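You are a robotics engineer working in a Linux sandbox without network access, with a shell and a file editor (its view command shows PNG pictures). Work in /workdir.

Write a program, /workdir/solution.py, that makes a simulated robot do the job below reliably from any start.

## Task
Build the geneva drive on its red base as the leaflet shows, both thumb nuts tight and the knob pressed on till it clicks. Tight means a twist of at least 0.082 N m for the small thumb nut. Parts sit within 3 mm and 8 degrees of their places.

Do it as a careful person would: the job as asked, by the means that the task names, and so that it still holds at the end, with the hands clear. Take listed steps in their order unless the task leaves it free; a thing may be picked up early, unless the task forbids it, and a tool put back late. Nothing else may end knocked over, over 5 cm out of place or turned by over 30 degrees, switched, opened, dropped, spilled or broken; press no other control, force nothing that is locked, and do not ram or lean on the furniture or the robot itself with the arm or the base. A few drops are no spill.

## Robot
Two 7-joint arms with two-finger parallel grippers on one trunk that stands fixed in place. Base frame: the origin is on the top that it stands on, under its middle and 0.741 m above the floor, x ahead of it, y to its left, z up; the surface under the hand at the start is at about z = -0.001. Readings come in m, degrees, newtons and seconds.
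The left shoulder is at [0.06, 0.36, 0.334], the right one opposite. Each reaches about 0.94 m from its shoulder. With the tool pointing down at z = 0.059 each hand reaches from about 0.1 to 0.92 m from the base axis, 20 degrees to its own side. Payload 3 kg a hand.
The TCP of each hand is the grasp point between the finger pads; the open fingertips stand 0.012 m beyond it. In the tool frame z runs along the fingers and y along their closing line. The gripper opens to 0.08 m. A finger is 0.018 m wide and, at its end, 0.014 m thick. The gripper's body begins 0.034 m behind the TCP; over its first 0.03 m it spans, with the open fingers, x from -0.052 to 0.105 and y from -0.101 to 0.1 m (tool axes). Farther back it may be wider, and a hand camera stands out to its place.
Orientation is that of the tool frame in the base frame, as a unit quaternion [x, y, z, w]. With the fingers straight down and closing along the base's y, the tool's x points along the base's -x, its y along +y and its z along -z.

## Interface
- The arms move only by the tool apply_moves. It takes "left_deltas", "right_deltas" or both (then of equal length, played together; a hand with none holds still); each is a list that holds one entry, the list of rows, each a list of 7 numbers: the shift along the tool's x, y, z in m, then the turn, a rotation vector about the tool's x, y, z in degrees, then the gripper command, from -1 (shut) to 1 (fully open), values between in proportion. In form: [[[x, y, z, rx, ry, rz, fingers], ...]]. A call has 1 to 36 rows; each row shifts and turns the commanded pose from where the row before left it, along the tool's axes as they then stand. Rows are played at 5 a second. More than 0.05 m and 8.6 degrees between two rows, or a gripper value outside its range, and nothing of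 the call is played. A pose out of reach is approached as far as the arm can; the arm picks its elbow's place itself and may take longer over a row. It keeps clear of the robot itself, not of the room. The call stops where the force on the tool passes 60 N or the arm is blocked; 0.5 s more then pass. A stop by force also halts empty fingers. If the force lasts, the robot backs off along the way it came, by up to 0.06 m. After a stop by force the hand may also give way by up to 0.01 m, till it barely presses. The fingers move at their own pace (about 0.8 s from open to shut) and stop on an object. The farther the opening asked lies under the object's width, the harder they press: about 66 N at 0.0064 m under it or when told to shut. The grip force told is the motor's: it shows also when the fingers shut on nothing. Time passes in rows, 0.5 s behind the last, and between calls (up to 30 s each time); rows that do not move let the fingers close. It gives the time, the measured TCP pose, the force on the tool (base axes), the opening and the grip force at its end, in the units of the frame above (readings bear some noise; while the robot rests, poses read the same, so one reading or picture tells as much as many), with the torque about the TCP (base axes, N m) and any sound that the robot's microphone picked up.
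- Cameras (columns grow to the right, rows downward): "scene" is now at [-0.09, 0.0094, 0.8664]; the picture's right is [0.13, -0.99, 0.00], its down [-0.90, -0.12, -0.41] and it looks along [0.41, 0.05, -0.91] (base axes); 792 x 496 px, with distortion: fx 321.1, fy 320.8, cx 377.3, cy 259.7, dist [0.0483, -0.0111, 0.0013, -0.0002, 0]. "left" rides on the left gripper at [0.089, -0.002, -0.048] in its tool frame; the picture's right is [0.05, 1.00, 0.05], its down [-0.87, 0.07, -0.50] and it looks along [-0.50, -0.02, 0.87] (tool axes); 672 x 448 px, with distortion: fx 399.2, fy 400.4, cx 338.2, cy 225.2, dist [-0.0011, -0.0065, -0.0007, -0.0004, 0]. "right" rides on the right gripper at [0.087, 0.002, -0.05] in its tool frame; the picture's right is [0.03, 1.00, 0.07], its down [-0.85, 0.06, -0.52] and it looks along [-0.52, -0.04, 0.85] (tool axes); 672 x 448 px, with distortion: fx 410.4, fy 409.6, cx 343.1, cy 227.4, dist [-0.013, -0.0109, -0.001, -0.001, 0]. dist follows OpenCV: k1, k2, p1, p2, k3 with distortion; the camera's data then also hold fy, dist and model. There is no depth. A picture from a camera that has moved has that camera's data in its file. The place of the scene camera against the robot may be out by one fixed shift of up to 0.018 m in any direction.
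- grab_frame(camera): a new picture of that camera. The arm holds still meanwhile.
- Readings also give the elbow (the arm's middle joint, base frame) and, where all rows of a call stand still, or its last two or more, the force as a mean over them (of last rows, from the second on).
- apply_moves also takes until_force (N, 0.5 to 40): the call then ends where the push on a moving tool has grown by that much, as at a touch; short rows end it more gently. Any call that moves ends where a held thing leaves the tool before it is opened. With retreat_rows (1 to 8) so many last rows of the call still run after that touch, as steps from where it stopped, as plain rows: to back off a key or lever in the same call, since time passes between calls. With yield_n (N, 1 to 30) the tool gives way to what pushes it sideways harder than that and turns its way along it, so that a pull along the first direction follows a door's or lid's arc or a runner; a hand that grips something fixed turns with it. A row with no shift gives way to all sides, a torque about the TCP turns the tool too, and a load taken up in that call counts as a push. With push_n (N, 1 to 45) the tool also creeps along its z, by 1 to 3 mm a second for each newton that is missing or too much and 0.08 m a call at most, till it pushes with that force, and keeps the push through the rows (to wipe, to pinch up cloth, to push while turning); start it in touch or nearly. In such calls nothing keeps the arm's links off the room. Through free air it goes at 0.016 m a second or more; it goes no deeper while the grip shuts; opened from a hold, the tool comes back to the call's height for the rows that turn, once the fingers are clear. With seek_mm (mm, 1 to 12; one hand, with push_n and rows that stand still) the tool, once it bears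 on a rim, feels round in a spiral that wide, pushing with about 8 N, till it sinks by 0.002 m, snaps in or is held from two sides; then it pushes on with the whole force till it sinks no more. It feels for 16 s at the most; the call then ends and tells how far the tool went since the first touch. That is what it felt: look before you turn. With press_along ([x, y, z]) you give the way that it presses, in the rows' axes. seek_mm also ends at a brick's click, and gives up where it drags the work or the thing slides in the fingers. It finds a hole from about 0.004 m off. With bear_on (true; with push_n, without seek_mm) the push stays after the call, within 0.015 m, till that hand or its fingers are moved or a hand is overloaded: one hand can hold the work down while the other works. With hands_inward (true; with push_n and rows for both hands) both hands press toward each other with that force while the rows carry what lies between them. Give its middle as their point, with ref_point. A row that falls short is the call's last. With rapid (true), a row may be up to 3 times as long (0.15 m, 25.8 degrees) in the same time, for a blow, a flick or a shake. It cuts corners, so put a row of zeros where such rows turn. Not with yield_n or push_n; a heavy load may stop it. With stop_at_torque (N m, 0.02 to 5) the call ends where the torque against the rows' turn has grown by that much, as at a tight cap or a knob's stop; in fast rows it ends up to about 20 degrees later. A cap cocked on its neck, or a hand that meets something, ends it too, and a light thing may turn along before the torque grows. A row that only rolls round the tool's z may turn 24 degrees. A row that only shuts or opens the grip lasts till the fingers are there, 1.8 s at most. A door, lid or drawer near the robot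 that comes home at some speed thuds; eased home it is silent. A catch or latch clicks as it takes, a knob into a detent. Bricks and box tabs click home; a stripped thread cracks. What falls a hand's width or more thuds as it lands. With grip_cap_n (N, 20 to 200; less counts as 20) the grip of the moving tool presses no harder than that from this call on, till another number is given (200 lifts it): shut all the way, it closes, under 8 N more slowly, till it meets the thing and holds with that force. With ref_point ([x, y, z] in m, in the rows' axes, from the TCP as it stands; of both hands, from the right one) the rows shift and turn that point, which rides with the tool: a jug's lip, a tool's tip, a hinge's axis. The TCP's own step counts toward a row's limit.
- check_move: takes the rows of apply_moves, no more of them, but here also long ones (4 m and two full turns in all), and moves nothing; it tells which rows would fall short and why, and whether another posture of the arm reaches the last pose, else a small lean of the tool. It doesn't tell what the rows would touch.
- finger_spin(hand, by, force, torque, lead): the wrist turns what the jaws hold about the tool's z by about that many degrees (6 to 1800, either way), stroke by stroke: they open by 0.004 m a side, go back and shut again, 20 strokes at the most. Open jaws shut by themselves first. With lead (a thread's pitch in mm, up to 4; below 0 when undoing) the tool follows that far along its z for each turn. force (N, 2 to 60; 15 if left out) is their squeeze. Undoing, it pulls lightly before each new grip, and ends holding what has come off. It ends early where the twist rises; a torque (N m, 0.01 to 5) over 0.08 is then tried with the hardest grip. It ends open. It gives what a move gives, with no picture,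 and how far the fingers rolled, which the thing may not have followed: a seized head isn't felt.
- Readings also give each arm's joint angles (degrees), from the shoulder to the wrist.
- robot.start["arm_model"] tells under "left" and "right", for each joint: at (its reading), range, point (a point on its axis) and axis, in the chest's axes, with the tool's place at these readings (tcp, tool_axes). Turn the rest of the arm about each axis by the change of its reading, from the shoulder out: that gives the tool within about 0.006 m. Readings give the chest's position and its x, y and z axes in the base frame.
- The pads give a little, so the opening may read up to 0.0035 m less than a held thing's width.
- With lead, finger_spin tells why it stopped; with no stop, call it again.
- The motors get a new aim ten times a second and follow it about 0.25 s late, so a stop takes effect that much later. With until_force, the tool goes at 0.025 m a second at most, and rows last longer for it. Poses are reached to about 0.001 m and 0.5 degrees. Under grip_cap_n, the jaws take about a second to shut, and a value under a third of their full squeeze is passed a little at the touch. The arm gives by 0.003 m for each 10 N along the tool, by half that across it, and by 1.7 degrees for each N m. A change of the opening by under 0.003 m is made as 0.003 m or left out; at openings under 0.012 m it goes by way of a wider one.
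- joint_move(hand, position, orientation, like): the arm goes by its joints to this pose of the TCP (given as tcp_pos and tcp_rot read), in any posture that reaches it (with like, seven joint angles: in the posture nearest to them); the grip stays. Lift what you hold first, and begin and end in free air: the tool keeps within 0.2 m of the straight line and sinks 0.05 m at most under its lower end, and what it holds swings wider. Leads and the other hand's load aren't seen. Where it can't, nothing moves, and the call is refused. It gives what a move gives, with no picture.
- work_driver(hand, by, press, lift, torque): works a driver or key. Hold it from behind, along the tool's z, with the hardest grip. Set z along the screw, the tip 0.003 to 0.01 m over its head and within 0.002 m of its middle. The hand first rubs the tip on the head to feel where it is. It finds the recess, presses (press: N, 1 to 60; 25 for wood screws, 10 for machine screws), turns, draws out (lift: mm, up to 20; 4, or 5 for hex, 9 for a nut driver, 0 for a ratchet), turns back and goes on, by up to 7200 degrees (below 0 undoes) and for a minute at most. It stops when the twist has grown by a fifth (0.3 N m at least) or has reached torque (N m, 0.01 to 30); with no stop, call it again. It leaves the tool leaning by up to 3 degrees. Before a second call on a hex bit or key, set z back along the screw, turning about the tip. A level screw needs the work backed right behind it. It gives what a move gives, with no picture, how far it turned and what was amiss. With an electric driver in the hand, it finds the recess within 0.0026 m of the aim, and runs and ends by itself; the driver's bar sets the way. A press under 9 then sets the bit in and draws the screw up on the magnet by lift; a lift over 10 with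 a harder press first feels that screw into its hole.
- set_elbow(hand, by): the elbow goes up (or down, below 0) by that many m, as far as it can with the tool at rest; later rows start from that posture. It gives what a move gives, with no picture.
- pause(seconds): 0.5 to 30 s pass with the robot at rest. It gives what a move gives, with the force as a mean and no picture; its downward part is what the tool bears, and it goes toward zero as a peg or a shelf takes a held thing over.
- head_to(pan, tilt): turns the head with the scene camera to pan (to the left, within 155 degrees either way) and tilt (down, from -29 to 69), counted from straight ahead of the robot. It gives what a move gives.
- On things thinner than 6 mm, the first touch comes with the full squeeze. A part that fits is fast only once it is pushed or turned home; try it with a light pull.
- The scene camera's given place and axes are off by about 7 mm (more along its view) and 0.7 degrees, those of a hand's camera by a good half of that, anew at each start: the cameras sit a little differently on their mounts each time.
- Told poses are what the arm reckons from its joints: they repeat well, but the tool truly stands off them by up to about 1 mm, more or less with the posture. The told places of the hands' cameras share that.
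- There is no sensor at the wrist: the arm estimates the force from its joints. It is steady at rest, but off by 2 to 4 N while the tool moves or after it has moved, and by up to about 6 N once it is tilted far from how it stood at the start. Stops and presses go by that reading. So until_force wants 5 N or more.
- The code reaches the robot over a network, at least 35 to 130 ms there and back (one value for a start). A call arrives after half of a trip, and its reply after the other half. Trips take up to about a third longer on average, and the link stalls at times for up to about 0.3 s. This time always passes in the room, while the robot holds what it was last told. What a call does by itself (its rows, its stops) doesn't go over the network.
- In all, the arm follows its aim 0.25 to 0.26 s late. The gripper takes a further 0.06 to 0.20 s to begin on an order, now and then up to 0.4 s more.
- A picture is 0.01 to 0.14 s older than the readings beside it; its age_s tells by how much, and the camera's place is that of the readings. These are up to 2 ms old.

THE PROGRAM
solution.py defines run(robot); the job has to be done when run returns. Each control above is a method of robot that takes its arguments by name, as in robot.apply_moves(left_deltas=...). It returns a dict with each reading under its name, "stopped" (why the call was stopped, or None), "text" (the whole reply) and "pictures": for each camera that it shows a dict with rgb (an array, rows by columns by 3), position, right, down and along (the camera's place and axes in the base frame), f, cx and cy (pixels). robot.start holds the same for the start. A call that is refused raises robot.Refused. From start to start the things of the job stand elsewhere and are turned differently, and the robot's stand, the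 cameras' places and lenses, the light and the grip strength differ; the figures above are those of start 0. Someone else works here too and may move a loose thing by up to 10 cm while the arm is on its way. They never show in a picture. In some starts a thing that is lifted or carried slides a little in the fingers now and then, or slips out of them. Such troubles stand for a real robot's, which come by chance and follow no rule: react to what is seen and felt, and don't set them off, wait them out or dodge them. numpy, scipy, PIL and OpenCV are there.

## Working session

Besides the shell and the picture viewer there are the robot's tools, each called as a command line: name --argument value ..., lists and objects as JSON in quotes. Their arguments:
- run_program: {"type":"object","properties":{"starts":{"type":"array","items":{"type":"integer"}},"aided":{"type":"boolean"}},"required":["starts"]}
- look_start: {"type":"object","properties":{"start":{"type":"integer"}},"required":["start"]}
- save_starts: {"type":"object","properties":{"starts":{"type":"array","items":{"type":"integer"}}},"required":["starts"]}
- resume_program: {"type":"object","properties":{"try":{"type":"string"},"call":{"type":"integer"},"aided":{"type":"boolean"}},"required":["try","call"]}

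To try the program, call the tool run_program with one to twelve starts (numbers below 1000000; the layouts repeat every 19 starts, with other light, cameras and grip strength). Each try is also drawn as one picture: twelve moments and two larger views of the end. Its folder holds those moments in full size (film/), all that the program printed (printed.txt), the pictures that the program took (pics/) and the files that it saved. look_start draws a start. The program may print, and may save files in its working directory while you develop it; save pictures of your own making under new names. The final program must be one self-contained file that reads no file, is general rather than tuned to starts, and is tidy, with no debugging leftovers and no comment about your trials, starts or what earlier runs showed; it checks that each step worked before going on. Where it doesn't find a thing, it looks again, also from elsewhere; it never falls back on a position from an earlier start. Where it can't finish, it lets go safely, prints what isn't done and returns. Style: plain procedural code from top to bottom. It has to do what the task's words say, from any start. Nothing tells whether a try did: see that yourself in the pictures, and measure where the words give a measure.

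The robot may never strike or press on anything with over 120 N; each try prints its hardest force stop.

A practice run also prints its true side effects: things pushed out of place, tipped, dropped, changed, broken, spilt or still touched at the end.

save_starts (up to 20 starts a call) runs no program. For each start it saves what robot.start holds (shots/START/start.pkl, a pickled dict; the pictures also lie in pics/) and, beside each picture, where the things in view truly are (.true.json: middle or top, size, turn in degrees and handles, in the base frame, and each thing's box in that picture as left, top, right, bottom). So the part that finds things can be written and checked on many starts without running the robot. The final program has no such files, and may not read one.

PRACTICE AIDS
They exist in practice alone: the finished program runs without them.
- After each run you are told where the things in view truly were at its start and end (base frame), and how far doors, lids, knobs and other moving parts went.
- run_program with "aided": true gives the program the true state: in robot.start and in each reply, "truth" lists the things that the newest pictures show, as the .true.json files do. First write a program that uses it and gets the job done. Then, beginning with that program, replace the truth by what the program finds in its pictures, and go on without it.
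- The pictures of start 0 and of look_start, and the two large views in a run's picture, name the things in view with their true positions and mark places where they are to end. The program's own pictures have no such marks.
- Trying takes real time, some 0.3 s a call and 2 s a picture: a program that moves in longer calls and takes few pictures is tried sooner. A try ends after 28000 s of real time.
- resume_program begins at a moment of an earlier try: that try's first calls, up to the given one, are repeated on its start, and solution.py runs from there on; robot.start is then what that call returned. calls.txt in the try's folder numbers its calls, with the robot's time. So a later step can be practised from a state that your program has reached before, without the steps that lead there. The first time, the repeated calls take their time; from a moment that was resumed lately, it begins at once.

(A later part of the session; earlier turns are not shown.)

```bash
cd /workdir && cat src/60_calib.py src/62_model.py src/65_find.py
```

```text
# ---------------------------------------------------------------- measuring the base and the hands' cameras

def base_in(view):
    """Rough pose and scale of the base from its red outline, or None."""
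    grid = level_grid(*[np.arange(c - 0.24, c + 0.24, 0.002) for c in world.base[:2, 3]], world.table + 0.014)
    pixels = project(view, grid)
    hue = sample(hue_of(view.tone), pixels)
    shown = in_picture(view, pixels) & (room_gap(grid) > 0)
    hue -= np.median(hue[shown], 0)
    red = patches(ndimage.binary_opening(shown & (hue[..., 0] > 0.2) & (hue[..., 0] > hue[..., 1]), iterations=3), 2500)
    if not red:
        return None
    T = rectangle_pose(grid[red[0]])
    return T, np.clip(np.ptp(carried(inverse(T), grid[red[0]]), axis=0).sum() / 0.318, 0.88, 1.12)


def find_base(hand, scale=None):
    """Looks for the base round its last known place and notes where it is. Gives that view and the scale."""
    outward = heading(world.base[:3, 3] - SHOULDER[hand])
    for distance, yaws in ((0.3, [-80, 80]), (0.38, [-40, 0, 40]), (0.33, [-120, -60, 60, 120])):
        view = view_of(world.base[:3, 3], distance, (25, 10, 0), [hand], outward + np.array(yaws))
        rough = base_in(view) if view else None
        if rough:
            shape = make_shapes(scale or rough[1])['base']
            fits = [refine(shape, rough[0] @ spin(yaw), [view], freedom(0.01, 0.001 if scale else 0.01, swing=6),
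                           (12, 8, 5, 3, 2)) for yaw in (0, 180)]
            if scale:
                T = max(fits, key=lambda T: T[:3, 0] @ world.base[:3, 0])
            else:
                T = max(fits, key=lambda T: agreement(shape, T, [view]))
            if agreement(shape, T, [view]) > 0.25:
                world.base = T
                return view, scale or rough[1]
    raise Trouble('the base is not found')


def base_views(hand, first):
    """Views of the base from several sides."""
    outward = heading(world.base[:3, 3] - SHOULDER[hand])
    side = np.sign(wrapped(heading(-first.tool[:3, 0]) - outward))
    views = [view_of(carried(world.base, [0, 0, 0.02]), 0.19, (tilt, 10), [hand], outward + side * (yaw + np.array([0, 15])))
             for yaw, tilt in ((70, -10), (0, 35), (-10, 0), (-95, 0))]
    return [first] + [view for view in views if view]


def colour_cast(views):
    """A hand camera's colour cast, from the bare table round the base."""
    grid = level_grid(*[np.arange(c - 0.15, c + 0.15, 0.01) for c in world.base[:2, 3]], world.table)
    bare = (room_gap(grid) > 0.01) & (pedestal_gap(grid) > 0.07)
    for T, half in [(world.base, (0.115, 0.075))] + [(board, (0.13, 0.13)) for board in world.boards]:
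        bare &= (np.abs(carried(inverse(T), grid)[..., :2]) > half).any(-1)
    hues = [sample(hue_of(view.tone), project(view, grid))[bare & in_picture(view, project(view, grid))] for view in views]
    return np.median(np.concatenate(hues), 0) - world.wood


def measure_base():
    """Finds the base, the table's height, the size of all parts and the true places of both hand cameras together."""
    views = []
    for hand in HANDS:
        first, scale = find_base(hand)
        views += base_views(hand, first)
    start, shape = world.base, make_shapes(scale)['base']

    # The numbers: height and scale, then for each hand the base's x, y and turn and the camera's shift and turn.
    def place(numbers, view):
        own = numbers[2:].reshape(2, 9)[HANDS.index(view.hand)]
        view.pose = view.told @ nudge(own[3:])
        T = shifted(start, [*own[:2], numbers[0]]) @ spin(np.degrees(own[2]))
        return [(shape, T @ np.diag([1 + numbers[1]] * 3 + [1]))]

    spreads = [0.01, 0.03] + 2 * ([0.01, 0.01, 0.1] + [0.004] * 3 + [0.008] * 3)
    numbers = adjust(views, place, spreads, (24, 24, 24, 16, 16, 12, 8, 6, 4, 3, 2, 2))
    good = [view.hand for view in views if agreement(*place(numbers, view)[0], [view]) > 0.35]
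    if min(good.count(hand) for hand in HANDS) < 3 or len(good) < len(views) - 2:
        raise Trouble('the views of the base do not agree')
    each = numbers[2:].reshape(2, 9)
    x, y, yaw = each[:, :3].mean(0)
    world.mount_error = {hand: nudge(own[3:]) for hand, own in zip(HANDS, each)}
    world.scale = scale * (1 + numbers[1])
    world.shapes = make_shapes(world.scale)
    world.base = shifted(start, [x, y, numbers[0]]) @ spin(np.degrees(yaw))
    world.table = world.base[2, 3]
    world.grey = {hand: colour_cast([view for view in views if view.hand == hand]) for hand in HANDS}
# ---------------------------------------------------------------- the model as far as it is built

# The leaflet's steps in their order: the part, its seat on the base (mm), its turn there, the height at which
# it first meets what it goes on, and whether it goes round with the drive arm.
STEPS = [SimpleNamespace(kind=kind, seat=np.array(seat), yaw=yaw, entry=entry, driven=driven)
         for kind, seat, yaw, entry, driven in (
             ('short collar', (-POST_X, 0, 14), 0, TALL_POST, False),
             ('tall collar', (POST_X, 0, 14), 0, SHORT_POST, False),
             ('drive arm', (-POST_X, 0, 26), 90, TALL_POST, True),
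             ('drive pin', (-POST_X, 48, 28.8), 0, 36, True),
             ('lock cam', (-POST_X, 0, 36), 90, TALL_POST, True),
             ('star wheel', (POST_X, 0, 37), 0, SHORT_POST, False),
             ('crank', (-POST_X, 0, 58), 90, TALL_POST, True),
             ('nut', (-POST_X, 0, 68.5), 0, TALL_POST, False),
             ('nut', (POST_X, 0, 57.5), 0, SHORT_POST, False),
             ('knob', (-POST_X, -42, 68), 0, 78, True))]
HOSTS = {'drive pin': STEPS[2], 'knob': STEPS[6]}


def sized(millimetres):
    """Metres, at this start's size of the parts."""
    return np.asarray(millimetres) * world.scale * MM


def seat_of(step, base, drive):
    """Pose of a step's part on a base whose drive arm is turned by so much from its place."""
    axle = pose(sized([-POST_X, 0, 0]))
    return base @ axle @ spin(drive * step.driven) @ inverse(axle) @ pose(sized(step.seat), turn(2, step.yaw))


def model_things(base, drive):
    """Shape and pose of the base and of all that is mounted on it."""
    return [(world.shapes['base'], base)] + [(world.shapes[step.kind], seat_of(step, base, drive)) for step in world.built]


def fixed_things():
    return model_things(world.base, world.drive) + [(world.shapes['board'], board) for board in world.boards]


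def sight_model(view, in_front=()):
    """Notes where the base and its drive arm stand now, and gives the base's pose just as this view shows it."""
    start, drive = world.base, world.drive

    def place(numbers, _):
        view.others = model_things(start @ nudge(numbers), drive + np.degrees(numbers[6])) + list(in_front)
        return view.others[:1 + len(world.built)]

    for slide, swing, reaches in ((0.0015, 1, (8, 6, 4, 3, 2, 2)), (0.006, 4, (30, 24, 16, 12, 8, 6, 4, 3, 2, 2))):
        numbers = adjust([view], place, np.r_[freedom(slide, 0.0006, 0.15, swing), 0.06 * swing], reaches)
        confirmed, expected = sum(support(shape, T, view) for shape, T in place(numbers, view))
        if confirmed > 0.3 * expected + 30:
            seen = start @ nudge(numbers)
            world.base = pose([*seen[:2, 3], world.table], turn(2, heading(seen[:, 0])))
            world.drive = drive + np.degrees(numbers[6])
            return seen
    world.base_lost = True
    raise Trouble('the model is not where it was')
# ---------------------------------------------------------------- finding the loose parts

# Colours as red over green and green over blue, counted from grey.
HUES = {'green': (-0.17, 0.07), 'red': (0.63, 0.08), 'copper': (0.47, 0.48), 'brass': (0.17, 0.66),
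        'blue': (-0.25, -0.4), 'plain': (0.0, -0.03)}
# Each kind's colour, the least area that it shows (mm2), the tilts at which it can rest and its symmetry.
LOOKS = {'star wheel': ('plain', 1200, (0,), 90), 'lock cam': ('brass', 1200, (0,), 360),
         'drive arm': ('plain', 500, (0,), 360), 'crank': ('blue', 400, (0,), 360),
         'short collar': ('copper', 100, (0, 90), 0), 'tall collar': ('copper', 100, (0, 90), 0),
         'nut': ('plain', 150, (0, 45, 90, 180), 0), 'knob': ('plain', 120, (0, 88), 0),
         'drive pin': ('plain', 30, (0, 90), 0)}
BLACK = ('drive arm', 'knob')
ALIKE = (('short collar', 'tall collar'), ('nut', 'knob', 'drive pin'))


def covered(view, shape, T, margin):
    """Mask of the pixels that a thing takes up, with a margin round it."""
    points = carried(T, np.concatenate([shape.skin, shape.core[::2]]))
    radii = (margin + shape.spacing) * view.K[0, 0] / np.maximum(length(points - view.pose[:3, 3]), 0.05)
    mask = np.zeros(view.rgb.shape[:2], np.uint8)
    for (u, v), radius in zip(project(view, points), radii):
        cv2.circle(mask, (round(u), round(v)), round(radius), 1, -1)
    return mask > 0


def in_sight(view, points):
    """Which points are in the picture and not behind the fingers, the leaflet or the robot."""
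    rays = np.linspace(points, view.pose[:3, 3], 8, endpoint=False)
    return (in_picture(view, project(view, points)) & ~behind_fingers(view, points)
            & (np.minimum(room_gap(rays), pedestal_gap(rays)) > 0).all(0))


def footing_gap(points):
    """How far points lie beside the plates that the robot stands on."""
    beside = np.abs(np.stack([points[..., 0], np.abs(points[..., 1])], -1) - [0.02, 0.36]) - [0.14, 0.1]
    return np.minimum(beside.max(-1), length(points[..., :2]) - 0.085)


def coloured(view, colour):
    """Mask of the pixels over the open table that are nearest to this colour."""
    if not hasattr(view, 'colours'):
        height, width = view.rgb.shape[:2]
        pixels = np.mgrid[2:width:4, 2:height:4].T
        points = on_level(view, pixels, world.table + 0.004)
        shown = (in_sight(view, points) & (footing_gap(points) > 0.006)).reshape(pixels.shape[:2])
        balance = np.exp(-np.cumsum(np.r_[0, -world.grey[view.hand]]))
        hue = hue_of(np.log(cv2.GaussianBlur(view.rgb, (0, 0), 1.2) * np.float32(balance / balance[1]) + 6))
        nearest = np.argmin([length(hue - np.float32(known)) for known in [*HUES.values(), world.wood]], 0)
        view.colours = np.where(np.kron(shown, np.ones((4, 4)))[:height, :width], nearest, -1)
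    return view.colours == list(HUES).index(colour)


def fit_board(rough, views):
    """The pose of a board from its green patch and its edges, or None."""
    grid = level_grid(*[np.arange(c - 0.24, c + 0.24, 0.004) for c in rough[:2, 3]], world.table + 0.012)
    green = np.any([in_picture(view, project(view, grid)) & sample(np.uint8(coloured(view, 'green')), project(view, grid))
                    for view in views], 0)
    for patch in patches(ndimage.binary_opening(green, iterations=3), 1000)[:1]:
        shape = world.shapes['board']
        fits = [refine(shape, rectangle_pose(grid[patch]) @ spin(yaw), views, freedom(0.01, swing=6), (16, 8, 4, 2))
                for yaw in (0, 90)]
        T = max(fits, key=lambda T: agreement(shape, T, views))
        if agreement(shape, T, views) > 0.3:
            return T
    return None


def slabs():
    """The boards and the base's plate, each as its pose and its half length, half width and thickness."""
    return [(board, sized([110, 100, 12])) for board in world.boards] + [(world.base, sized([100, 60, 14]))]


def slab_gaps(points):
    """How far points lie beside each slab; negative over it."""
    return np.array([(np.abs(carried(inverse(T), points)[..., :2]) - size[:2]).max(-1) for T, size in slabs()])


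def floors_near(point, reach):
    """The heights of the slabs and of the table, where they lie within reach of a point."""
    gaps = slab_gaps(point)
    floors = [world.table + size[2] for (_, size), gap in zip(slabs(), gaps) if gap < reach]
    return floors + [world.table] if gaps.min() >= -reach else floors


def line_maps(view):
    """For eight directions of the normal, how clearly a line runs by each pixel."""
    if not hasattr(view, 'lines'):
        du, dv = slopes_of(view)
        faint = 3 * view.grain + 0.025 * view.brightness
        power = [((du * np.float32(np.cos(a)) + dv * np.float32(np.sin(a))) ** 2).sum(2) for a in np.arange(8) * np.pi / 8]
        view.lines = np.stack([cv2.dilate(power[i] / (power[i] + faint ** 2 + 4 * power[i - 4]), None) for i in range(8)])
    return view.lines


def resting(shape, R, view, pixel, floor):
    """Pose of a shape with these axes that lies on a floor with its middle at a pixel."""
    height = -((shape.corners - shape.middle) @ R[2]).min()
    return pose(on_level(view, pixel, floor + height)[0], R) @ pose(-shape.middle)


def rest_turns(kind, point):
    """The ways in which a part can lie near a point. Flat parts may lean over a slab's edge."""
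    _, _, tilts, symmetry = LOOKS[kind]
    turns = [turn(2, yaw) @ turn(0, tilt) for tilt in tilts
             for yaw in (range(0, 360, 20) if tilt % 180 else range(0, max(symmetry, 1), 10))]
    if symmetry and abs(slab_gaps(point).min()) < 0.03:
        outward = turn(2, heading(slab_gaps(point + np.eye(3) * MM).min(0) - slab_gaps(point).min()))
        turns += [outward @ turn(1, lean) @ outward.T @ R for lean in (15, 30) for R in turns]
    return turns


def guesses(kind, view, spots, count):
    """The likeliest axes of a part, each with the one of these pixels at which it has its middle."""
    shape, lines, mask = world.shapes[kind], line_maps(view), coloured(view, LOOKS[kind][0])
    middle, last = spots.mean(0), np.array(mask.shape[::-1]) - 1
    point = on_level(view, middle, world.table + 0.02)[0]
    found = []
    for R in rest_turns(kind, point):
        T = resting(shape, R, view, middle, np.mean(floors_near(point, 0.01)))
        index = seen_edges(shape, T, view, shape.sharp.sum() // 150 + 1)
        rim, normals, spans = drawn_edges(shape, T, view, index)
        bins = np.rint(heading(normals.T) / 22.5).astype(int) % 8
        core = project(view, carried(T, shape.core[::len(shape.core) // 25 + 1]))
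        (u, v), (cu, cv) = (np.clip(np.rint(pixels - middle).astype(int)[:, None] + spots, 0, last).T
                            for pixels in (rim, core))
        score = lines[bins, v, u] @ spans / spans.sum() + 0.3 * mask[cv, cu].mean(1)
        found.append((score.max(), R, spots[score.argmax()]))
    found.sort(key=lambda guess: -guess[0])
    return [(R, spot) for score, R, spot in found[:count] if score > max(0.55, found[0][0] - 0.12)]


def as_part(kind, T, views):
    """A part at T with the share of its edges that the views confirm and the weight of that evidence."""
    confirmed, expected = sum(support(world.shapes[kind], T, view) for view in views)
    return SimpleNamespace(kind=kind, shape=world.shapes[kind], pose=T, middle=carried(T, world.shapes[kind].middle),
                           views=views, share=confirmed / (expected + 10), weight=confirmed - 0.25 * expected)


def refitted(part, T, spreads, reaches):
    return as_part(part.kind, refine(part.shape, T, part.views, spreads, reaches), part.views)


def share_by_view(part):
    """The share of a part's edges that its views confirm if each view may be a little out of place."""
    return np.mean([agreement(part.shape, refine(part.shape, part.pose, [view], freedom(MM, 0.0002), (4, 3, 2)), [view])
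                    for view in part.views])


def settled(part):
    """The part laid flat on the table or board, if that fits its views about as well."""
    tilt = angle_between(part.pose[:3, 2], UP)
    excess = tilt - min(LOOKS[part.kind][2], key=lambda rest: abs(rest - tilt))
    R = nudge(np.r_[0, 0, 0, unit(np.cross(part.pose[:3, 2], UP)) * np.radians(excess)])[:3, :3] @ part.pose[:3, :3]
    T = pose(part.middle, R) @ pose(-part.shape.middle)
    rise = min(np.array(floors_near(part.middle, 0.01)) - carried(T, part.shape.corners)[:, 2].min(), key=abs)
    flat = refitted(part, shifted(T, rise * (abs(rise) < 0.0045) * UP), freedom(0.002, 0.0002, swing=5), (4, 3, 2))
    return flat if abs(excess) < 9 and share_by_view(flat) > 0.85 * share_by_view(part) else part


def identify(kinds, view, spots, views, count=4):
    """The part that best explains the views, with its middle at one of these pixels of one of them; or None."""
    tried = []
    for kind in kinds:
        shape = world.shapes[kind]
        for R, spot in guesses(kind, view, spots, count):
            point = on_level(view, spot, world.table + 0.02)
            seeing = [other for other in views if other is view or in_sight(other, point)[0]]
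            for floor in floors_near(point[0], 0.015):
                T = refine(shape, resting(shape, R, view, spot, floor), seeing, freedom(0.004, 0.004, 10, 10), (7, 4, 2))
                tried.append(as_part(kind, T, seeing))
    tried.sort(key=lambda part: -part.weight)
    tried += [refitted(part, part.pose, freedom(0.004, 0.004, 20, 20), (12, 8, 6, 4, 3, 2, 2)) for part in tried[:3]]
    return max(tried, key=lambda part: part.weight, default=None)


def stands_out(part, view):
    """The share of bare floor round a part, or 0 if it is too dark or too light for its kind."""
    body = covered(view, part.shape, part.pose, 0.001)
    ring = covered(view, part.shape, part.pose, 0.008) & ~body & (view.colours >= 0)
    wood, green = view.colours == len(HUES), coloured(view, 'green')
    if not (body.any() and ring.any() and (wood | green).any()):
        return 0.0
    light = view.tone[body, 1] - np.median((view.tone[..., 1] - 0.45 * wood)[wood | green])
    if np.median(light) > 0.35 if part.kind in BLACK else np.percentile(light, 95) < -0.1:
        return 0.0
    return (wood | green | coloured(view, 'red'))[ring].mean()


def find_parts(views, known):
    """All loose parts in the views, apart from those that are known."""
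    found = []
    for colour in ('blue', 'brass', 'copper', 'plain'):
        masks = [ndimage.binary_opening(coloured(view, colour), iterations=2) for view in views]
        explained = [(world.shapes['posts'], world.base)] + model_things(world.base, world.drive)[1:]
        explained += [(part.shape, part.pose) for part in [*known, *found]]
        for _ in range(30):
            for mask, view in zip(masks, views):
                for shape, T in explained:
                    mask &= ~covered(view, shape, T, 0.002)
            explained = []
            blobs = [(patch.sum() * ((view.pose[2, 3] - world.table) / view.K[0, 0] / MM) ** 2, patch, mask, view)
                     for mask, view in zip(masks, views) for patch in patches(mask, 20)[:1]]
            area, patch, mask, view = max(blobs, key=lambda blob: blob[0], default=(0, None, None, None))
            fitting = [kind for kind in LOOKS if LOOKS[kind][0] == colour and LOOKS[kind][1] < area]
            if not fitting:
                break
            around = ndimage.binary_fill_holes(ndimage.binary_dilation(patch, iterations=8))
            part = identify(fitting, view, np.argwhere(around[::2, ::2])[:, ::-1] * 2, views) if area < 12000 else None
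            if part and part.share > 0.3:
                part.weight *= stands_out(part, view) ** 2
                found.append(part)
                explained = [(part.shape, part.pose)]
            if not explained or not (patch & covered(view, *explained[0], 0.002)).any():
                mask &= ~patch
    return [part for part in found if part.weight > 10]


def survey(middle):
    """Looks over the table round a place and renews what is known of the parts and of a board there."""
    middle = np.r_[middle[:2], world.table]
    views = [view_of(middle + [0.06 * x, 0.06 * y, 0], 0.28, (25, 10, 40, -5)) for x, y in ((1, 1), (1, -1), (-1, -1), (-1, 1))]
    views = [view for view in views if view]
    if not views:
        return
    for i, board in enumerate(world.boards):
        if length(board[:3, 3] - middle) < 0.05:
            fitted = fit_board(board, views)
            world.boards[i] = board if fitted is None else fitted
    for view in views:
        view.others = fixed_things()
    world.loose = [part for part in world.loose if length(part.middle - middle) > 0.15]
    world.loose += find_parts(views, world.loose)


def close_look(part):
    """What two close views show at the place of a part, or None."""
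    top = view_of(part.middle, 0.17, (30, 15, 45, 0))
    if top is None:
        return None
    side = view_of(part.middle, 0.15, (0, 15, -15, 30), unlike=top)
    views = [top, side] if side else [top]
    for view in views:
        view.others = fixed_things()
    spots = (project(top, part.middle) + np.mgrid[-20:21:2, -20:21:2].T.reshape(-1, 2)).astype(int)
    seen = identify(next((kinds for kinds in ALIKE if part.kind in kinds), [part.kind]), top, spots, views, 6)
    seen = settled(seen) if seen else None
    return seen if seen and share_by_view(seen) > 0.3 and stands_out(seen, top) > 0.3 else None


def places_to_search():
    """The boards and the base, then the rest of the table."""
    table = level_grid([0.2, 0.42, 0.64], np.arange(-0.55, 0.56, 0.22), world.table).reshape(-1, 3)
    table = table[np.minimum(room_gap(table), pedestal_gap(table)) > 0]
    return [T[:3, 3] for T, _ in slabs()] + sorted(table, key=lambda place: length(place - world.base[:3, 3]))


def locate(kind):
    """Finds a loose part of this kind, measures its pose from close by and takes it off the list of loose parts."""
    places, empty = places_to_search(), []
    for _ in range(30):
        known = [part for part in world.loose
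                 if part.kind == kind and sum(length(part.middle - spot) < 0.01 for spot in empty) < 2]
        if world.last_seen is not None:
            survey(world.last_seen)
            world.last_seen = None
        elif known:
            part = max(known, key=lambda part: part.weight)
            seen = close_look(part)
            world.loose = [other for other in world.loose if other is not part]
            if seen and seen.kind == kind:
                return seen
            world.loose += [seen] if seen else []
            empty.append(part.middle)
            world.last_seen = None if seen else part.middle
        elif places:
            survey(places.pop(0))
    raise Trouble(f'the {kind} is not found')
```

```bash
cd /workdir && cat src/70_grip.py src/80_build.py
```

```text
# ---------------------------------------------------------------- choosing a grip

FINGERTIP, APPROACH, SPIN_STROKE = 0.012, 0.03, 150
# Where the fingers hold each kind (mm): x of an upright axis, the width across it, the lowest and highest z
# of that band, and the z for the fingers' ends.
HOLDS = {'short collar': (0, 23.8, 0, 12, 3), 'tall collar': (0, 21.8, 0, 23, 12), 'drive arm': (0, 26, 0, 10, 2),
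         'drive pin': (0, 10, 1, 24, 12), 'lock cam': (0, 26, 10, 21.8, 12), 'star wheel': (0, 23.8, 8, 19.8, 10.5),
         'crank': (0, 24, 0, 10, 2), 'nut': (0, 25.4, 5.5, 16.5, 6), 'knob': (0, 18.5, 14, 26, 14)}
PEG_HOLDS = {'drive arm': (-22, 6, 10, 39, 20), 'crank': (-42, 6, 10, 19, 11.6)}
# How far a part may slide down its post by itself, because the post's top stops the palm.
SLIDES = {'short collar': 28, 'tall collar': 16, 'drive arm': 16}
TILTS = (0, 15, -15, 30, -30, 45, -45, -38, 58, -58, 72, -72, 90, -90)


def hand_boxes(opening, spare):
    """The gripper as boxes (least corner, greatest corner) in the tool frame, with spare room round the fingers."""
    half = opening / 2
    return np.array([
        [(-0.009 - spare, half, -0.01), (0.009 + spare, half + 0.014 + spare, FINGERTIP)],
        [(-0.011 - spare, half + 0.003, -0.034), (0.011 + spare, half + 0.027 + spare, -0.01)],
        [(-0.025, -0.105, -0.1), (0.025, 0.105, -0.033)],
        [(-0.054, -0.027, -0.1), (0.0, 0.027, -0.043)],
        [(0.0, -0.017, -0.1), (0.08, 0.017, -0.056)]])


def hand_is_clear(hand, T, opening, spare, points):
    """Whether the gripper at T keeps off the table and off these points."""
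    boxes, camera = hand_boxes(opening, spare), (world.mount[hand] @ world.mount_error[hand])[:3, 3] + [0.003, 0, -0.008]
    upward = np.r_[T[2, 0], -abs(T[2, 1]), T[2, 2]]
    if T[2, 3] - world.table + min((boxes * upward).min(1).sum(1).min(), camera @ T[2, :3] - 0.022) < 0.0012:
        return False
    local = carried(inverse(T), points)
    local = local[local[:, 2] < FINGERTIP + 0.002]
    if (length(local - camera) < 0.024).any():
        return False
    local[:, 1] = np.abs(local[:, 1])
    return (np.maximum(boxes[:, None, 0] - local, local - boxes[:, None, 1]).max(2) > 0.0012).all()


def obstacles():
    """Points on the loose parts, the model, the boards and the plates that the robot stands on."""
    plates = level_grid(np.arange(-0.1, 0.17, 0.005), np.arange(-0.47, 0.47, 0.005), 0.0).reshape(-1, 3)
    things = fixed_things() + [(part.shape, part.pose) for part in world.loose]
    return np.concatenate([plates[footing_gap(plates) < 0.003]] + [carried(T, shape.skin) for shape, T in things])


def grips_across(hold, steepest):
    """Grips that close across a hold's axis, with the tool tilted against it by up to so many degrees."""
    x, width, low, high, ends = sized(hold)
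    band = np.arange(low, high, MM / 2)[:, None] * UP
    grips = []
    for tilt in TILTS:
        for back in np.arange(0, 9, 2) - 6 * np.sin(np.radians(tilt)) ** 2:
            tool = pose(ends * UP, pointing_down(0, tilt)) @ pose(-(FINGERTIP + back * MM) * UP)
            across, _, along = carried(inverse(tool), band).T
            depth = FINGERTIP - along[np.abs(across) < 0.009]
            contact = (depth > 0).sum() / 2
            if abs(tilt) <= steepest and contact >= 3.5 and depth.max() > 0.0025:
                grips.append(SimpleNamespace(axis=pose([x, 0, 0]), tool=tool, width=width,
                                             cost=abs(tilt) / 12 + 0.5 * max(0, 8 - contact) + 0.1 * back + 0.6))
    return grips


def grips_for_moving(part):
    """All grips that carry a part: also by its peg, or from end to end."""
    grips = grips_across(HOLDS[part.kind], 90)
    if part.kind in PEG_HOLDS:
        grips += grips_across(PEG_HOLDS[part.kind], 90)
    elif not LOOKS[part.kind][3]:
        deepest = sized(HOLDS[part.kind][1]) / 2 - 0.002
        grips += [SimpleNamespace(axis=np.eye(4), width=2 * part.shape.middle[2], cost=8 - 400 * depth,
                                  tool=pose(part.shape.middle, turn(1, 90) @ turn(2, side)) @ pose((depth - FINGERTIP) * UP))
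                  for side in (90, -90) for depth in np.arange(deepest, 0.0015, -0.002)]
    return grips


def way_down(hand, T, above, near, roll=0):
    """The posture at a pose above from which the tool gets down to T, and its cost; or (None, inf)."""
    low, cost = best_posture(hand, T, near, pull=0.003, roll=roll)
    if low is None:
        return None, np.inf
    high, _ = best_posture(hand, above, low, pull=0.2)
    if high is None or np.abs(high - low).max() > 50:
        return None, np.inf
    return high, cost


def picks(hand, part, grip, points):
    """The ways to take a part with a grip, turned to any side round its axis; the best first."""
    is_round = not LOOKS[part.kind][3]
    by_the_sides = part.kind in PEG_HOLDS and not grip.axis[0, 3]
    ends = [part.pose]
    if part.kind in ('short collar', 'tall collar', 'drive pin'):
        ends.append(part.pose @ pose(2 * part.shape.middle, turn(0, 180)))
    found = []
    for T in ends:
        for yaw in (0, 180) if by_the_sides else heading(T[2, :3]) + np.arange(0, 360, 15):
            tool = T @ grip.axis @ spin(yaw) @ grip.tool
            if tool[2, 2] > -0.55 or abs(tool[2, 1]) > 0.6:
                continue
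            for squeeze, (wider, spare) in enumerate(((0.012, 0.003), (0.007, 0.002), (0.005, 0.0005))):
                opening = max(grip.width + wider, 0.0125)
                if hand_is_clear(hand, tool, opening, spare, points):
                    above = clear_above(tool @ pose(-APPROACH * UP), load_of(hand))
                    posture, cost = way_down(hand, tool, above, joints_of(hand))
                    if posture is not None:
                        found.append(SimpleNamespace(
                            hand=hand, kind=part.kind, shape=part.shape, width=grip.width, opening=opening, tool=tool,
                            pose=inverse(tool) @ T @ spin(yaw * is_round), posture=posture,
                            cost=grip.cost + cost + squeeze ** 2 + 4 * abs(tool[2, 1])))
                    break
    return sorted(found, key=lambda pick: pick.cost)


def placings(pick, goals, points):
    """The ways to bring a part that is taken like this to each of the goals; the best first."""
    load = carried(pick.pose, pick.shape.corners[::6])
    found = []
    for goal in goals:
        tool = goal.pose @ inverse(pick.pose)
        near = points[length(points - tool[:3, 3]) < 0.17]
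        for short in np.arange(0, goal.slide + MM, 0.002):
            if hand_is_clear(pick.hand, shifted(tool, short * UP), pick.width + 0.007, 0.0015, near):
                above = clear_above(shifted(tool, goal.depth * UP), load)
                posture, cost = way_down(pick.hand, shifted(tool, short * UP), above, pick.posture, goal.roll)
                if posture is not None:
                    found.append(SimpleNamespace(goal=goal, posture=posture, cost=cost + goal.cost + 60 * short))
                break
    return sorted(found, key=lambda placing: placing.cost)


def plan_move(part, grips, goals):
    """The best pick and placing that bring a part to one of the goals, or None."""
    others = obstacles()
    around = np.concatenate([others[length(others - part.middle) < 0.2], carried(part.pose, part.shape.skin)])
    best, least = None, np.inf
    for grip in sorted(grips, key=lambda grip: grip.cost):
        if grip.cost + 2.5 > least:
            break
        for hand in HANDS:
            for pick in picks(hand, part, grip, around)[:24 if LOOKS[part.kind][3] else 1]:
                if pick.cost + 0.8 < least:
                    for placing in placings(pick, goals, others)[:1]:
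                        if pick.cost + placing.cost < least:
                            best, least = (pick, placing), pick.cost + placing.cost
    return best


def seat_goals(step):
    """A step's seat in each of the turns in which its part fits there."""
    T = seat_of(step, world.base, world.drive)
    return [SimpleNamespace(pose=T @ spin(yaw), yaw=yaw, rest=None, depth=sized(step.entry - step.seat[2]), cost=0,
                            slide=sized(SLIDES.get(step.kind, 0)), roll=SPIN_STROKE * (step.kind == 'nut'))
            for yaw in range(0, 360, LOOKS[step.kind][3] or 15)]


def resting_goals(shape, tilts):
    """Free places on the boards at which to let a part go with its axis at these tilts, and how it then rests."""
    things = model_things(world.base, world.drive) + [(part.shape, part.pose) for part in world.loose]
    taken = np.concatenate([carried(T, other.skin[::8]) for other, T in things])

    def on_spot(spot, yaw, tilt):
        return pose(spot - (shape.corners @ turn(1, tilt)[2]).min() * UP, turn(2, yaw) @ turn(1, tilt))

    goals = []
    for board, size in slabs()[:-1]:
        steps = np.linspace(-1, 1, 7) * min(0.06, size[1] - shape.radius)
        spots = carried(board, level_grid(steps, steps, size[2]).reshape(-1, 3))
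        free = length((spots[:, None] - taken)[..., :2]).min(1) - shape.radius
        ease = 2 * np.minimum(free, 0.05) + np.minimum(room_gap(spots), 0.18) + np.minimum(pedestal_gap(spots), 0.25)
        best = np.argmax(ease + (free > 0.01))
        goals += [SimpleNamespace(pose=on_spot(spots[best], yaw, tilt), depth=0, slide=0, roll=0,
                                  rest=on_spot(spots[best], yaw, tilt - wrapped(tilt, 90)),
                                  cost=abs(wrapped(tilt, 90)) / 6 + 10 * (0.53 - ease[best]))
                  for tilt in tilts for yaw in range(0, 360, 30) if free[best] > 0.01]
    return goals


def expected_part(kind, T):
    return SimpleNamespace(kind=kind, shape=world.shapes[kind], pose=T, weight=np.inf,
                           middle=carried(T, world.shapes[kind].middle))


def plan_step(part, step, regrips=2):
    """The pick and placing that mount a part or, failing that, lay it down so that it can be mounted. Else None."""
    plan = plan_move(part, grips_across(HOLDS[part.kind], 0 if part.kind == 'nut' else 60), seat_goals(step))
    if plan:
        return plan
    is_round = not LOOKS[part.kind][3]
    for more, tilts in enumerate([(0, 15, -15), (90, -90)][:min(regrips, 1 + is_round)]):
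        goals = resting_goals(part.shape, tilts)
        while goals:
            plan = plan_move(part, grips_for_moving(part), goals)
            if plan is None:
                break
            rest = plan[1].goal.rest
            if plan_step(expected_part(part.kind, rest), step, more):
                return plan
            goals = [goal for goal in goals if np.abs(goal.rest - rest)[:, 2 * is_round:].max() > 0.02]
    return None
# ---------------------------------------------------------------- taking, carrying and letting go

NUT_TORQUE, NUT_PITCH = 0.2, 1.25  # N m, mm


def take(part, pick):
    """Grips a part, after a last look at it from the hand that takes it, and lifts it."""
    hand, back = pick.hand, pose(-APPROACH * UP)
    world.last_seen = part.middle
    go_to(hand, pick.posture)
    set_fingers(hand, pick.opening)
    if not go_straight(hand, pick.tool @ back, until_force=12):
        raise Trouble(f'the hand met something on its way to the {part.kind}')
    view = look(hand)
    view.others = fixed_things()
    T = refine(part.shape, part.pose, [view], freedom(0.0015, 0.0003, 0.3, 2), (8, 6, 4, 3, 2))
    if agreement(part.shape, T, [view]) < 0.2:
        raise Trouble(f'the {part.kind} is no longer where it was')
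    tool = T @ inverse(part.pose) @ pick.tool
    go_straight(hand, tool @ back)
    go_straight(hand, tool, step=0.004, until_force=10)
    off = carried(inverse(tool_of(hand)), tool[:3, 3])
    if length(off) > 0.003:
        raise Trouble(f'the fingers do not get round the {part.kind}')
    set_fingers(hand, 0)
    if abs(gap_of(hand) - pick.width) > 0.003:
        set_fingers(hand, pick.opening)
        raise Trouble(f'the fingers did not catch the {part.kind}')
    pick.pose = shifted(pick.pose, off * [1, 0, 1])
    world.held, world.last_seen = pick, None
    rise(hand)


def sight_held(view):
    """Measures how the part sits in the fingers; it may have slid or swung in them."""
    held = world.held
    pads = view.tool @ pose(0.006 * UP)
    T = view.tool @ held.pose
    still = refine(held.shape, T, [view], (0.0007, 0.0005, 0.0004, 0.005, 0.01, 0.04), frame=pads)
    starts = [shifted(pads @ pose(R=turn(1, swing)) @ inverse(pads) @ T, -sag * UP)
              for swing in (0, -10, 10) for sag in (0, 0.004)]
    fits = [refine(held.shape, start, [view], (0.003, 0.0005, 0.003, 0.01, 0.1, 0.06), (14, 10, 7, 5, 3, 2, 2), pads)
            for start in starts]
    slid = max(fits, key=lambda fit: agreement(held.shape, fit, [view]))
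    shares = [agreement(held.shape, fit, [view]) for fit in (still, slid)]
    held.pose = inverse(view.tool) @ (slid if shares[1] > 1.2 * shares[0] + 0.04 else still)
    return max(shares) > 0.2


def tool_for(T):
    """The tool pose that brings the held part to T."""
    return T @ inverse(world.held.pose)


def height_over(T):
    return tool_of(world.held.hand)[2, 3] - tool_for(T)[2, 3]


def let_go():
    held, world.held = world.held, None
    set_fingers(held.hand, max(held.width + 0.007, 0.0125))
    rise(held.hand)


def set_down(placing):
    """Lays the held part down at a free place."""
    held, goal = world.held, placing.goal
    go_to(held.hand, placing.posture)
    sight_held(look(held.hand))
    go_straight(held.hand, shifted(tool_for(goal.pose), 0.015 * UP), until_force=12)
    go_straight(held.hand, shifted(tool_for(goal.pose), -0.0015 * UP), step=0.002, until_force=7)
    let_go()
    world.loose.append(expected_part(held.kind, goal.rest))


def put_aside():
    """Lays down what is held: at a free place or else back where it was."""
    held = world.held
    found = placings(held, resting_goals(held.shape, (0, 15, -15)), obstacles())
    if not found and not LOOKS[held.kind][3]:
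        found = placings(held, resting_goals(held.shape, (90, -90)), obstacles())
    before = held.tool @ held.pose
    set_down(found[0] if found else SimpleNamespace(posture=held.posture, goal=SimpleNamespace(pose=before, rest=before)))


# ---------------------------------------------------------------- mounting a part

def line_up(step, goal):
    """Holds the part just over what it goes on and gives its seat as the same picture shows it."""
    held = world.held
    seat = seat_of(step, world.base, world.drive) @ spin(goal.yaw)
    if not go_straight(held.hand, shifted(tool_for(seat), (goal.depth + 0.012) * UP), until_force=12):
        raise Trouble(f'the {held.kind} met something on its way to its place')
    view = look(held.hand)
    if not sight_held(view):
        raise Trouble(f'the {held.kind} is not seen in the fingers')
    base = sight_model(view, [(held.shape, view.tool @ held.pose)])
    seat = seat_of(step, base, world.drive) @ spin(goal.yaw)
    if step.kind in HOSTS:
        host = seat_of(HOSTS[step.kind], base, world.drive)
        seen = refine(world.shapes[HOSTS[step.kind].kind], host, [view], freedom(0.0005, 0.0002, swing=1))
        seat[:3, 3] = carried(seen @ inverse(host), seat[:3, 3])
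    go_straight(held.hand, shifted(tool_for(seat), (goal.depth + 0.004) * UP), step=0.002, until_force=12)
    return seat


def press(force, **options):
    """Pushes the held part straight down."""
    hand = world.held.hand
    play(hand, np.zeros((10, 6)), push_n=force, press_along=(-tool_of(hand)[2, :3]).tolist(), **options)
    world.aim[hand] = tool_of(hand)


def lift_by(height):
    hand = world.held.hand
    go_straight(hand, shifted(world.aim[hand], height * UP), step=0.004)


def lower(goal, seat):
    """Lowers the held part onto its seat. It feels for the hole on a rim and tries small turns on a dowel or cam."""
    held, points = world.held, obstacles()
    short = next((short for short in np.arange(0, goal.slide, MM) if hand_is_clear(
        held.hand, shifted(tool_for(seat), short * UP), held.width + 0.007, 0, points)), goal.slide)
    for twist in (0, 0, 1, -1, 2, -2, 3, -3):
        turned_seat = seat @ spin(twist)
        if twist:
            lift_by(0.003)
            go_straight(held.hand, shifted(tool_for(turned_seat), height_over(seat) * UP))
        go_straight(held.hand, shifted(tool_for(turned_seat), (short or -0.002) * UP),
                    step=0.001 if held.kind in HOSTS else 0.002, until_force=7)
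        if height_over(seat) > max(goal.depth - 0.005, short + 0.0015):
            press(8, seek_mm=2 if held.kind in HOSTS else 4)
            if height_over(seat) > goal.depth - 0.005:
                return False
            seat = shifted(seat, (tool_of(held.hand) - tool_for(turned_seat))[:3, 3] * [1, 1, 0])
        if height_over(seat) < short + 0.002:
            return True
    return False


def click_home():
    """Presses the knob harder and harder till it clicks."""
    for force in (12, 18, 25, 33, 44):
        if not world.heard:
            press(force)
    if not world.heard:
        raise Trouble('the knob did not click')


def straighten(step):
    """Turns the drive, by the held part, to where the leaflet shows it."""
    hand, axle = world.held.hand, world.base @ pose(sized([-POST_X, 0, 0]))
    part = inverse(axle) @ world.aim[hand] @ world.held.pose
    off = wrapped(heading(part[:, 3 if step.kind in HOSTS else 0]) - 90, 180)
    if abs(off) > 1:
        go_straight(hand, axle @ spin(-off) @ inverse(axle) @ world.aim[hand], step=0.001, until_force=15)
    world.drive = 0.0 if abs(off) > 1 else off


def screw_on(goal, seat):
    """Sets the held nut on its post and spins it down till it is tight."""
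    held = world.held
    if angle_between(held.pose[:3, 2], -UP) > 4 or length(held.pose[:2, 3]) > 0.002:
        raise Trouble('the nut sits askew in the fingers')
    go_straight(held.hand, tool_for(seat), step=0.001, until_force=6)
    if height_over(seat) > goal.depth + 0.002:
        raise Trouble('the nut does not find its post')
    world.held = None
    for _ in range(4):
        reply = command('finger_spin', hand=held.hand, by=1800, force=15, torque=NUT_TORQUE, lead=NUT_PITCH)
        world.aim[held.hand], world.opening[held.hand] = tool_of(held.hand), gap_of(held.hand)
        if reply['stopped'] or tool_of(held.hand)[2, 3] < (seat @ inverse(held.pose))[2, 3] - 0.002:
            break
    rise(held.hand)
    if 'torque asked for' not in reply['text']:
        world.last_seen = seat[:3, 3]
        raise Trouble('the nut did not come tight')


def shows_seated(step, view):
    seat = seat_of(step, sight_model(view), world.drive)
    shape = world.shapes[step.kind]
    T = refine(shape, seat, [view], freedom(0.0004, 0.002, 1, 3), (8, 6, 4, 3, 2))
    return agreement(shape, T, [view]) > 0.2 and length((T - seat)[:3, 3]) < 0.002


def confirm(step, hand):
    """Checks in pictures that a step's part is on its seat, and counts it as built."""
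    world.built.append(step)
    middle = carried(seat_of(step, world.base, world.drive), world.shapes[step.kind].middle)
    view = look(hand)
    for _ in range(3):
        if view and shows_seated(step, view):
            return
        view = view_of(middle, 0.19, (-10, 5, 20), unlike=view)
    world.built.pop()
    world.last_seen = middle
    raise Trouble(f'the {step.kind} is not seen on its seat')


def mount(step, placing):
    """Brings the held part onto its seat and lets it go."""
    hand, goal = world.held.hand, placing.goal
    go_to(hand, placing.posture)
    world.heard = False
    if step.kind == 'nut':
        screw_on(goal, line_up(step, goal))
    else:
        for _ in range(3):
            seat = line_up(step, goal)
            if lower(goal, seat):
                break
            lift_by(goal.depth + 0.008 - height_over(seat))
        else:
            raise Trouble(f'the {step.kind} does not go onto its seat')
        if step.kind == 'knob':
            click_home()
        if step.driven:
            straighten(step)
        let_go()
    confirm(step, hand)
```

```bash
cd /workdir && cat src/85_run.py dev/rec.py dev/mk.sh dev/load2.py; ls runs | tail -20; df -h . | tail -1
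```

```text
# ---------------------------------------------------------------- the job

def begin(robot):
    """Sets up what is known before anything has moved."""
    vars(world).clear()
    world.robot, world.reading, world.random = robot, robot.start, np.random.default_rng(0)
    world.table, world.drive, world.built, world.loose = 0.0, 0.0, [], []
    world.held, world.last_seen, world.base_lost, world.heard = None, None, False, False
    world.base = pose()
    world.aim = {hand: tool_of(hand) for hand in HANDS}
    world.opening = {hand: gap_of(hand) for hand in HANDS}
    world.mount = {hand: inverse(tool_of(hand)) @ make_view(robot.start['pictures'][hand]).told for hand in HANDS}
    world.mount_error = {hand: np.eye(4) for hand in HANDS}
    world.failed_postures = {hand: [] for hand in HANDS}
    read_room(make_view(robot.start['pictures']['scene']))
    world.parked = {hand: parking_postures(hand)[0] for hand in HANDS}


def get_bearings():
    """Takes the arms out of the scene camera's view, finds the room and the base, and looks over both boards."""
    for pan in (None, 0, 15, -15):
        try:
            for hand in HANDS:
                park(hand)
            if pan is not None:
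                command('head_to', pan=pan, tilt=64)
            if not read_room(make_view(world.robot.grab_frame(camera='scene')['pictures']['scene'])):
                raise Trouble('the scene camera does not show the base, both boards and the leaflet')
            rough = world.base[:3, 3]
            measure_base()
            break
        except Trouble as trouble:
            print(trouble)
    else:
        raise Trouble('the work is not found')
    correction = world.base[:3, 3] - rough
    world.leaflet = shifted(world.leaflet, correction) @ pose([-0.008, 0, 0])
    world.boards = [shifted(board, correction) for board in world.boards]
    for board in sorted(world.boards, key=lambda board: board[1, 3]):
        survey(board[:3, 3])


def recover():
    """Gets the hands clear and empty, and finds the base again if it has moved."""
    for hand in HANDS:
        rise(hand)
    if world.held:
        put_aside()
    if world.base_lost:
        find_base(world.random.choice(HANDS), world.scale)
        world.base_lost = False


def do_step(step):
    """Mounts one part. If it cannot be mounted as it lies, it is first laid down in a better way."""
    for _ in range(10):
        try:
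            recover()
            part = locate(step.kind)
            plan = plan_step(part, step)
            if plan is None:
                world.loose.append(part)
                raise Trouble(f'no hand can take the {step.kind} as it lies')
            pick, placing = plan
            take(part, pick)
            if placing.goal.rest is None:
                mount(step, placing)
                print(f'The {step.kind} is in place.')
                return
            set_down(placing)
        except Trouble as trouble:
            print(trouble)
    raise Trouble(f'the {step.kind} could not be mounted')


def run(robot):
    begin(robot)
    try:
        get_bearings()
        for step in STEPS:
            do_step(step)
        print('The geneva drive is built.')
    except Trouble as trouble:
        print(f'Stopped: {trouble}. Not mounted:', ', '.join(step.kind for step in STEPS[len(world.built):]))
    for _ in range(3):
        try:
            world.base_lost = False
            recover()
            for hand in HANDS:
                park(hand)
            return
        except Trouble as trouble:
            print(trouble)


# ---- development only
import pickle, time, traceback, sys, builtins
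np.set_printoptions(precision=2, suppress=True, linewidth=200)
LOG = []
TRUE = {'crank': 'blue crank', 'nut': 'small thumb nut', 'knob': 'crank knob', 'base': 'model base'}
DBG = open('debug.txt', 'w')
NCALL = [0]
def dbg(*a):
    builtins.print(f"[{NCALL[0]} t{world.reading['time']:.0f} v{len(LOG)-1}]", *a, file=DBG, flush=True)
def print(*a):
    dbg('PRINT', *a)
    if not str(a[0]).endswith('is in place.'): builtins.print(*a)
def state():
    d = {k: v for k, v in vars(world).items() if k not in ('robot', 'reading', 'shapes', 'loose', 'held', 'built', 'random')}
    d['loose'] = [(p.kind, p.pose, p.weight) for p in world.loose]
    d['held'] = world.held and {k: v for k, v in vars(world.held).items() if k != 'shape'}
    d['built'] = len(world.built)
    d['reading'] = {k: v for k, v in world.reading.items() if k not in ('pictures', 'truth')}
    return pickle.loads(pickle.dumps(d))
def wrap(name):
    def deco(after):
        inner = globals()[name]
        globals()[name] = lambda *a, **k: after(inner, *a, **k)
    return deco
def mm(D): return f'{D[:3, 3] * 1000} {np.degrees(rotation_vector(D[:3, :3]))}'
@wrap('look')
def _(f, hand):
    v = f(hand); NCALL[0] += 1
    stack = [fr.name for fr in traceback.extract_stack() if fr.name not in ('_', '<lambda>', '<listcomp>')]
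    LOG.append(dict(tag='/'.join(stack[-3:]), call=NCALL[0], hand=hand, told=v.told, K=v.K, dist=v.dist, rgb=v.rgb.astype(np.uint8), gap=v.gap, tool=v.tool, world=state()))
    return v
@wrap('command')
def _(f, name, **kw):
    NCALL[0] += 1
    try:
        r = f(name, **kw)
    except Trouble as t:
        if name == 'joint_move' and not isinstance(t, Slipped): dbg('REFUSED', kw['hand'], joints_of(kw['hand']).tolist(), np.round(kw['like'], 1).tolist(), joints_of(other_hand(kw['hand'])).tolist(), arm_gap(kw['hand'], np.array([kw['like']]), joints_of(other_hand(kw['hand'])), False) * 1000)
        else: dbg('EXC', name, t, world.reading['stopped'], world.reading.get('heard'))
        raise
    h = kw.get('hand') or ('left' if 'left_deltas' in kw else 'right')
    if r['stopped'] or r.get('heard') or name == 'finger_spin' or 'push_n' in kw:
        dbg('   ', name, {k: v for k, v in kw.items() if k in ('push_n', 'seek_mm', 'until_force')}, tool_of(h)[:3, 3] * 1000, 'F', r[h + '_contact_force'], str(r['stopped'])[:90], r.get('heard') or '', r.get('fingers rolled') or '')
    return r
@wrap('measure_base')
def _(f):
    f(); dbg('base', world.base[:3, 3] * 1000, round(heading(world.base[:, 0]), 1), 'scale', round(world.scale, 4), world.grey)
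@wrap('survey')
def _(f, m):
    f(m); dbg('survey', m, [(p.kind, (p.middle * 1000).round().tolist(), round(min(p.weight, 9999))) for p in world.loose if length(p.middle - m) < 0.3])
@wrap('close_look')
def _(f, p):
    s = f(p)
    dbg('close', p.kind, s and (s.kind, s.middle * 1000, 'lean', round(angle_between(s.pose[:3, 2], UP)), 'share', round(float(s.share), 2), round(float(share_by_view(s)), 2), len(s.views)))
    return s
@wrap('take')
def _(f, part, pick):
    G = inverse(pick.pose)
    dbg('take', part.kind, pick.hand, 'tilt', round(np.degrees(np.arctan2(G[2, 0], -G[2, 2]))), 'w', round(pick.width * 1000, 1), 'cost', round(pick.cost, 1), pick.posture.round())
    f(part, pick); dbg('   taken gap', gap_of(pick.hand) * 1000)
@wrap('agreement')
def _(f, *a):
    r = f(*a)
    name = sys._getframe(2).f_code.co_name
    if name in ('take', 'shows_seated'):
        l = sys._getframe(2).f_locals
        dbg('   ', name, 'share', round(r, 2), (l['T'] - (l['part'].pose if name == 'take' else l['seat']))[:3, 3] * 1000)
    if name == 'sight_held': SH.append(round(float(r), 2))
    return r
SH = []
@wrap('sight_held')
def _(f, v):
    H = world.held.pose; r = f(v); P = pose(0.006 * UP)
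    dbg('    held', SH[-2:], mm(inverse(P) @ world.held.pose @ inverse(H) @ P), 'gap', round(v.gap * 1000, 1)); return r
@wrap('sight_model')
def _(f, v, *a):
    B = world.base; r = f(v, *a)
    c, e = sum(support(s, T, v) for s, T in model_things(r, world.drive))
    dbg('    model', round(c / e, 2), round(c), mm(inverse(B) @ r), 'drive', round(world.drive, 1)); return r
@wrap('lower')
def _(f, goal, seat):
    dbg('    lower to', tool_for(seat)[:3, 3] * 1000)
    r = f(goal, seat); dbg('    lowered', r, (tool_of(world.held.hand) - tool_for(seat))[:3, 3] * 1000); return r
@wrap('screw_on')
def _(f, goal, seat):
    dbg('    screw to', tool_for(seat)[:3, 3] * 1000); f(goal, seat)
@wrap('set_down')
def _(f, p):
    dbg('set_down', p.goal.pose[:3, 3], round(angle_between(p.goal.pose[:3, 2], UP))); f(p)
@wrap('run')
def _(f, robot):
    try:
        f(robot)
    except Exception:
        traceback.print_exc(file=sys.stdout); traceback.print_exc(file=DBG)
    dbg('END cpu', time.process_time())
    pickle.dump(LOG, open('log.pkl', 'wb'))
#!/bin/bash
# mk.sh [dev]: joins the sources into solution.py
cd /workdir
python3 - "$@" <<'P'
import glob,sys
s='\n\n'.join(open(f).read() for f in sorted(glob.glob('src/*.py')))
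for f in sys.argv[1:]: s+=open(f'dev/{f}.py').read()
open('solution.py','w').write(s)
P
python3 -m py_compile solution.py && rm -rf __pycache__ && wc -l solution.py
exec(open('/workdir/dev/load.py').read())
def open_run(n):
    d=sorted(glob.glob(f'/workdir/runs/*_start{n}'))[-1] if '_' not in str(n) else '/workdir/runs/'+n
    return d,pickle.load(open(d+'/log.pkl','rb'))
_SH={}
def restore(l):
    w=dict(l['world']); vars(world).update(w); world.random=np.random.default_rng(0)
    if 'scale' in w:
        if w['scale'] not in _SH: _SH[w['scale']]=make_shapes(w['scale'])
        world.shapes=_SH[w['scale']]
    world.built=STEPS[:w['built']]
    world.loose=[expected_part(k,T) for k,T,_ in w['loose']]
    world.held=w['held'] and SimpleNamespace(shape=world.shapes[w['held']['kind']],**w['held'])
    return as_view(l)
def as_view(l):
    rgb=l['rgb'].astype(np.float32)
    return SimpleNamespace(told=l['told'],pose=l['told']@world.mount_error[l['hand']],others=[],rgb=rgb,tone=np.log(cv2.GaussianBlur(rgb,(0,0),0.7)+6),K=l['K'],dist=l['dist'],hand=l['hand'],gap=l['gap'],tool=l['tool'])
def scene_view(path):
    j=json.load(open(path[:-4]+'.json')); j['rgb']=cv2.imread(path)[:,:,::-1]; return make_view(j)
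def fake_robot(log):
    def command(name,**kw):
        if name=='joint_move':
            h=kw['hand']; log.append((h,joints_of(h),np.array(kw['like'])))
            world.reading=dict(world.reading); world.reading.update({h+'_joint angles':kw['like'],h+'_tcp_pos':kw['position'],h+'_tcp_rot':kw['orientation'],'stopped':None})
        return world.reading
    globals()['command']=command; globals()['look']=lambda h:None
008_start15
009_start15
010_start15
011_start15
012_start38
012_start41
012_start43
013_start39
013_start42
013_start45
013_start46
013_start48
013_start49
013_start52
013_start54
013_start55
013_start56
014_start59
014_start66
014_start72
/dev/vda        252G  3.3G   78G   4% /
```

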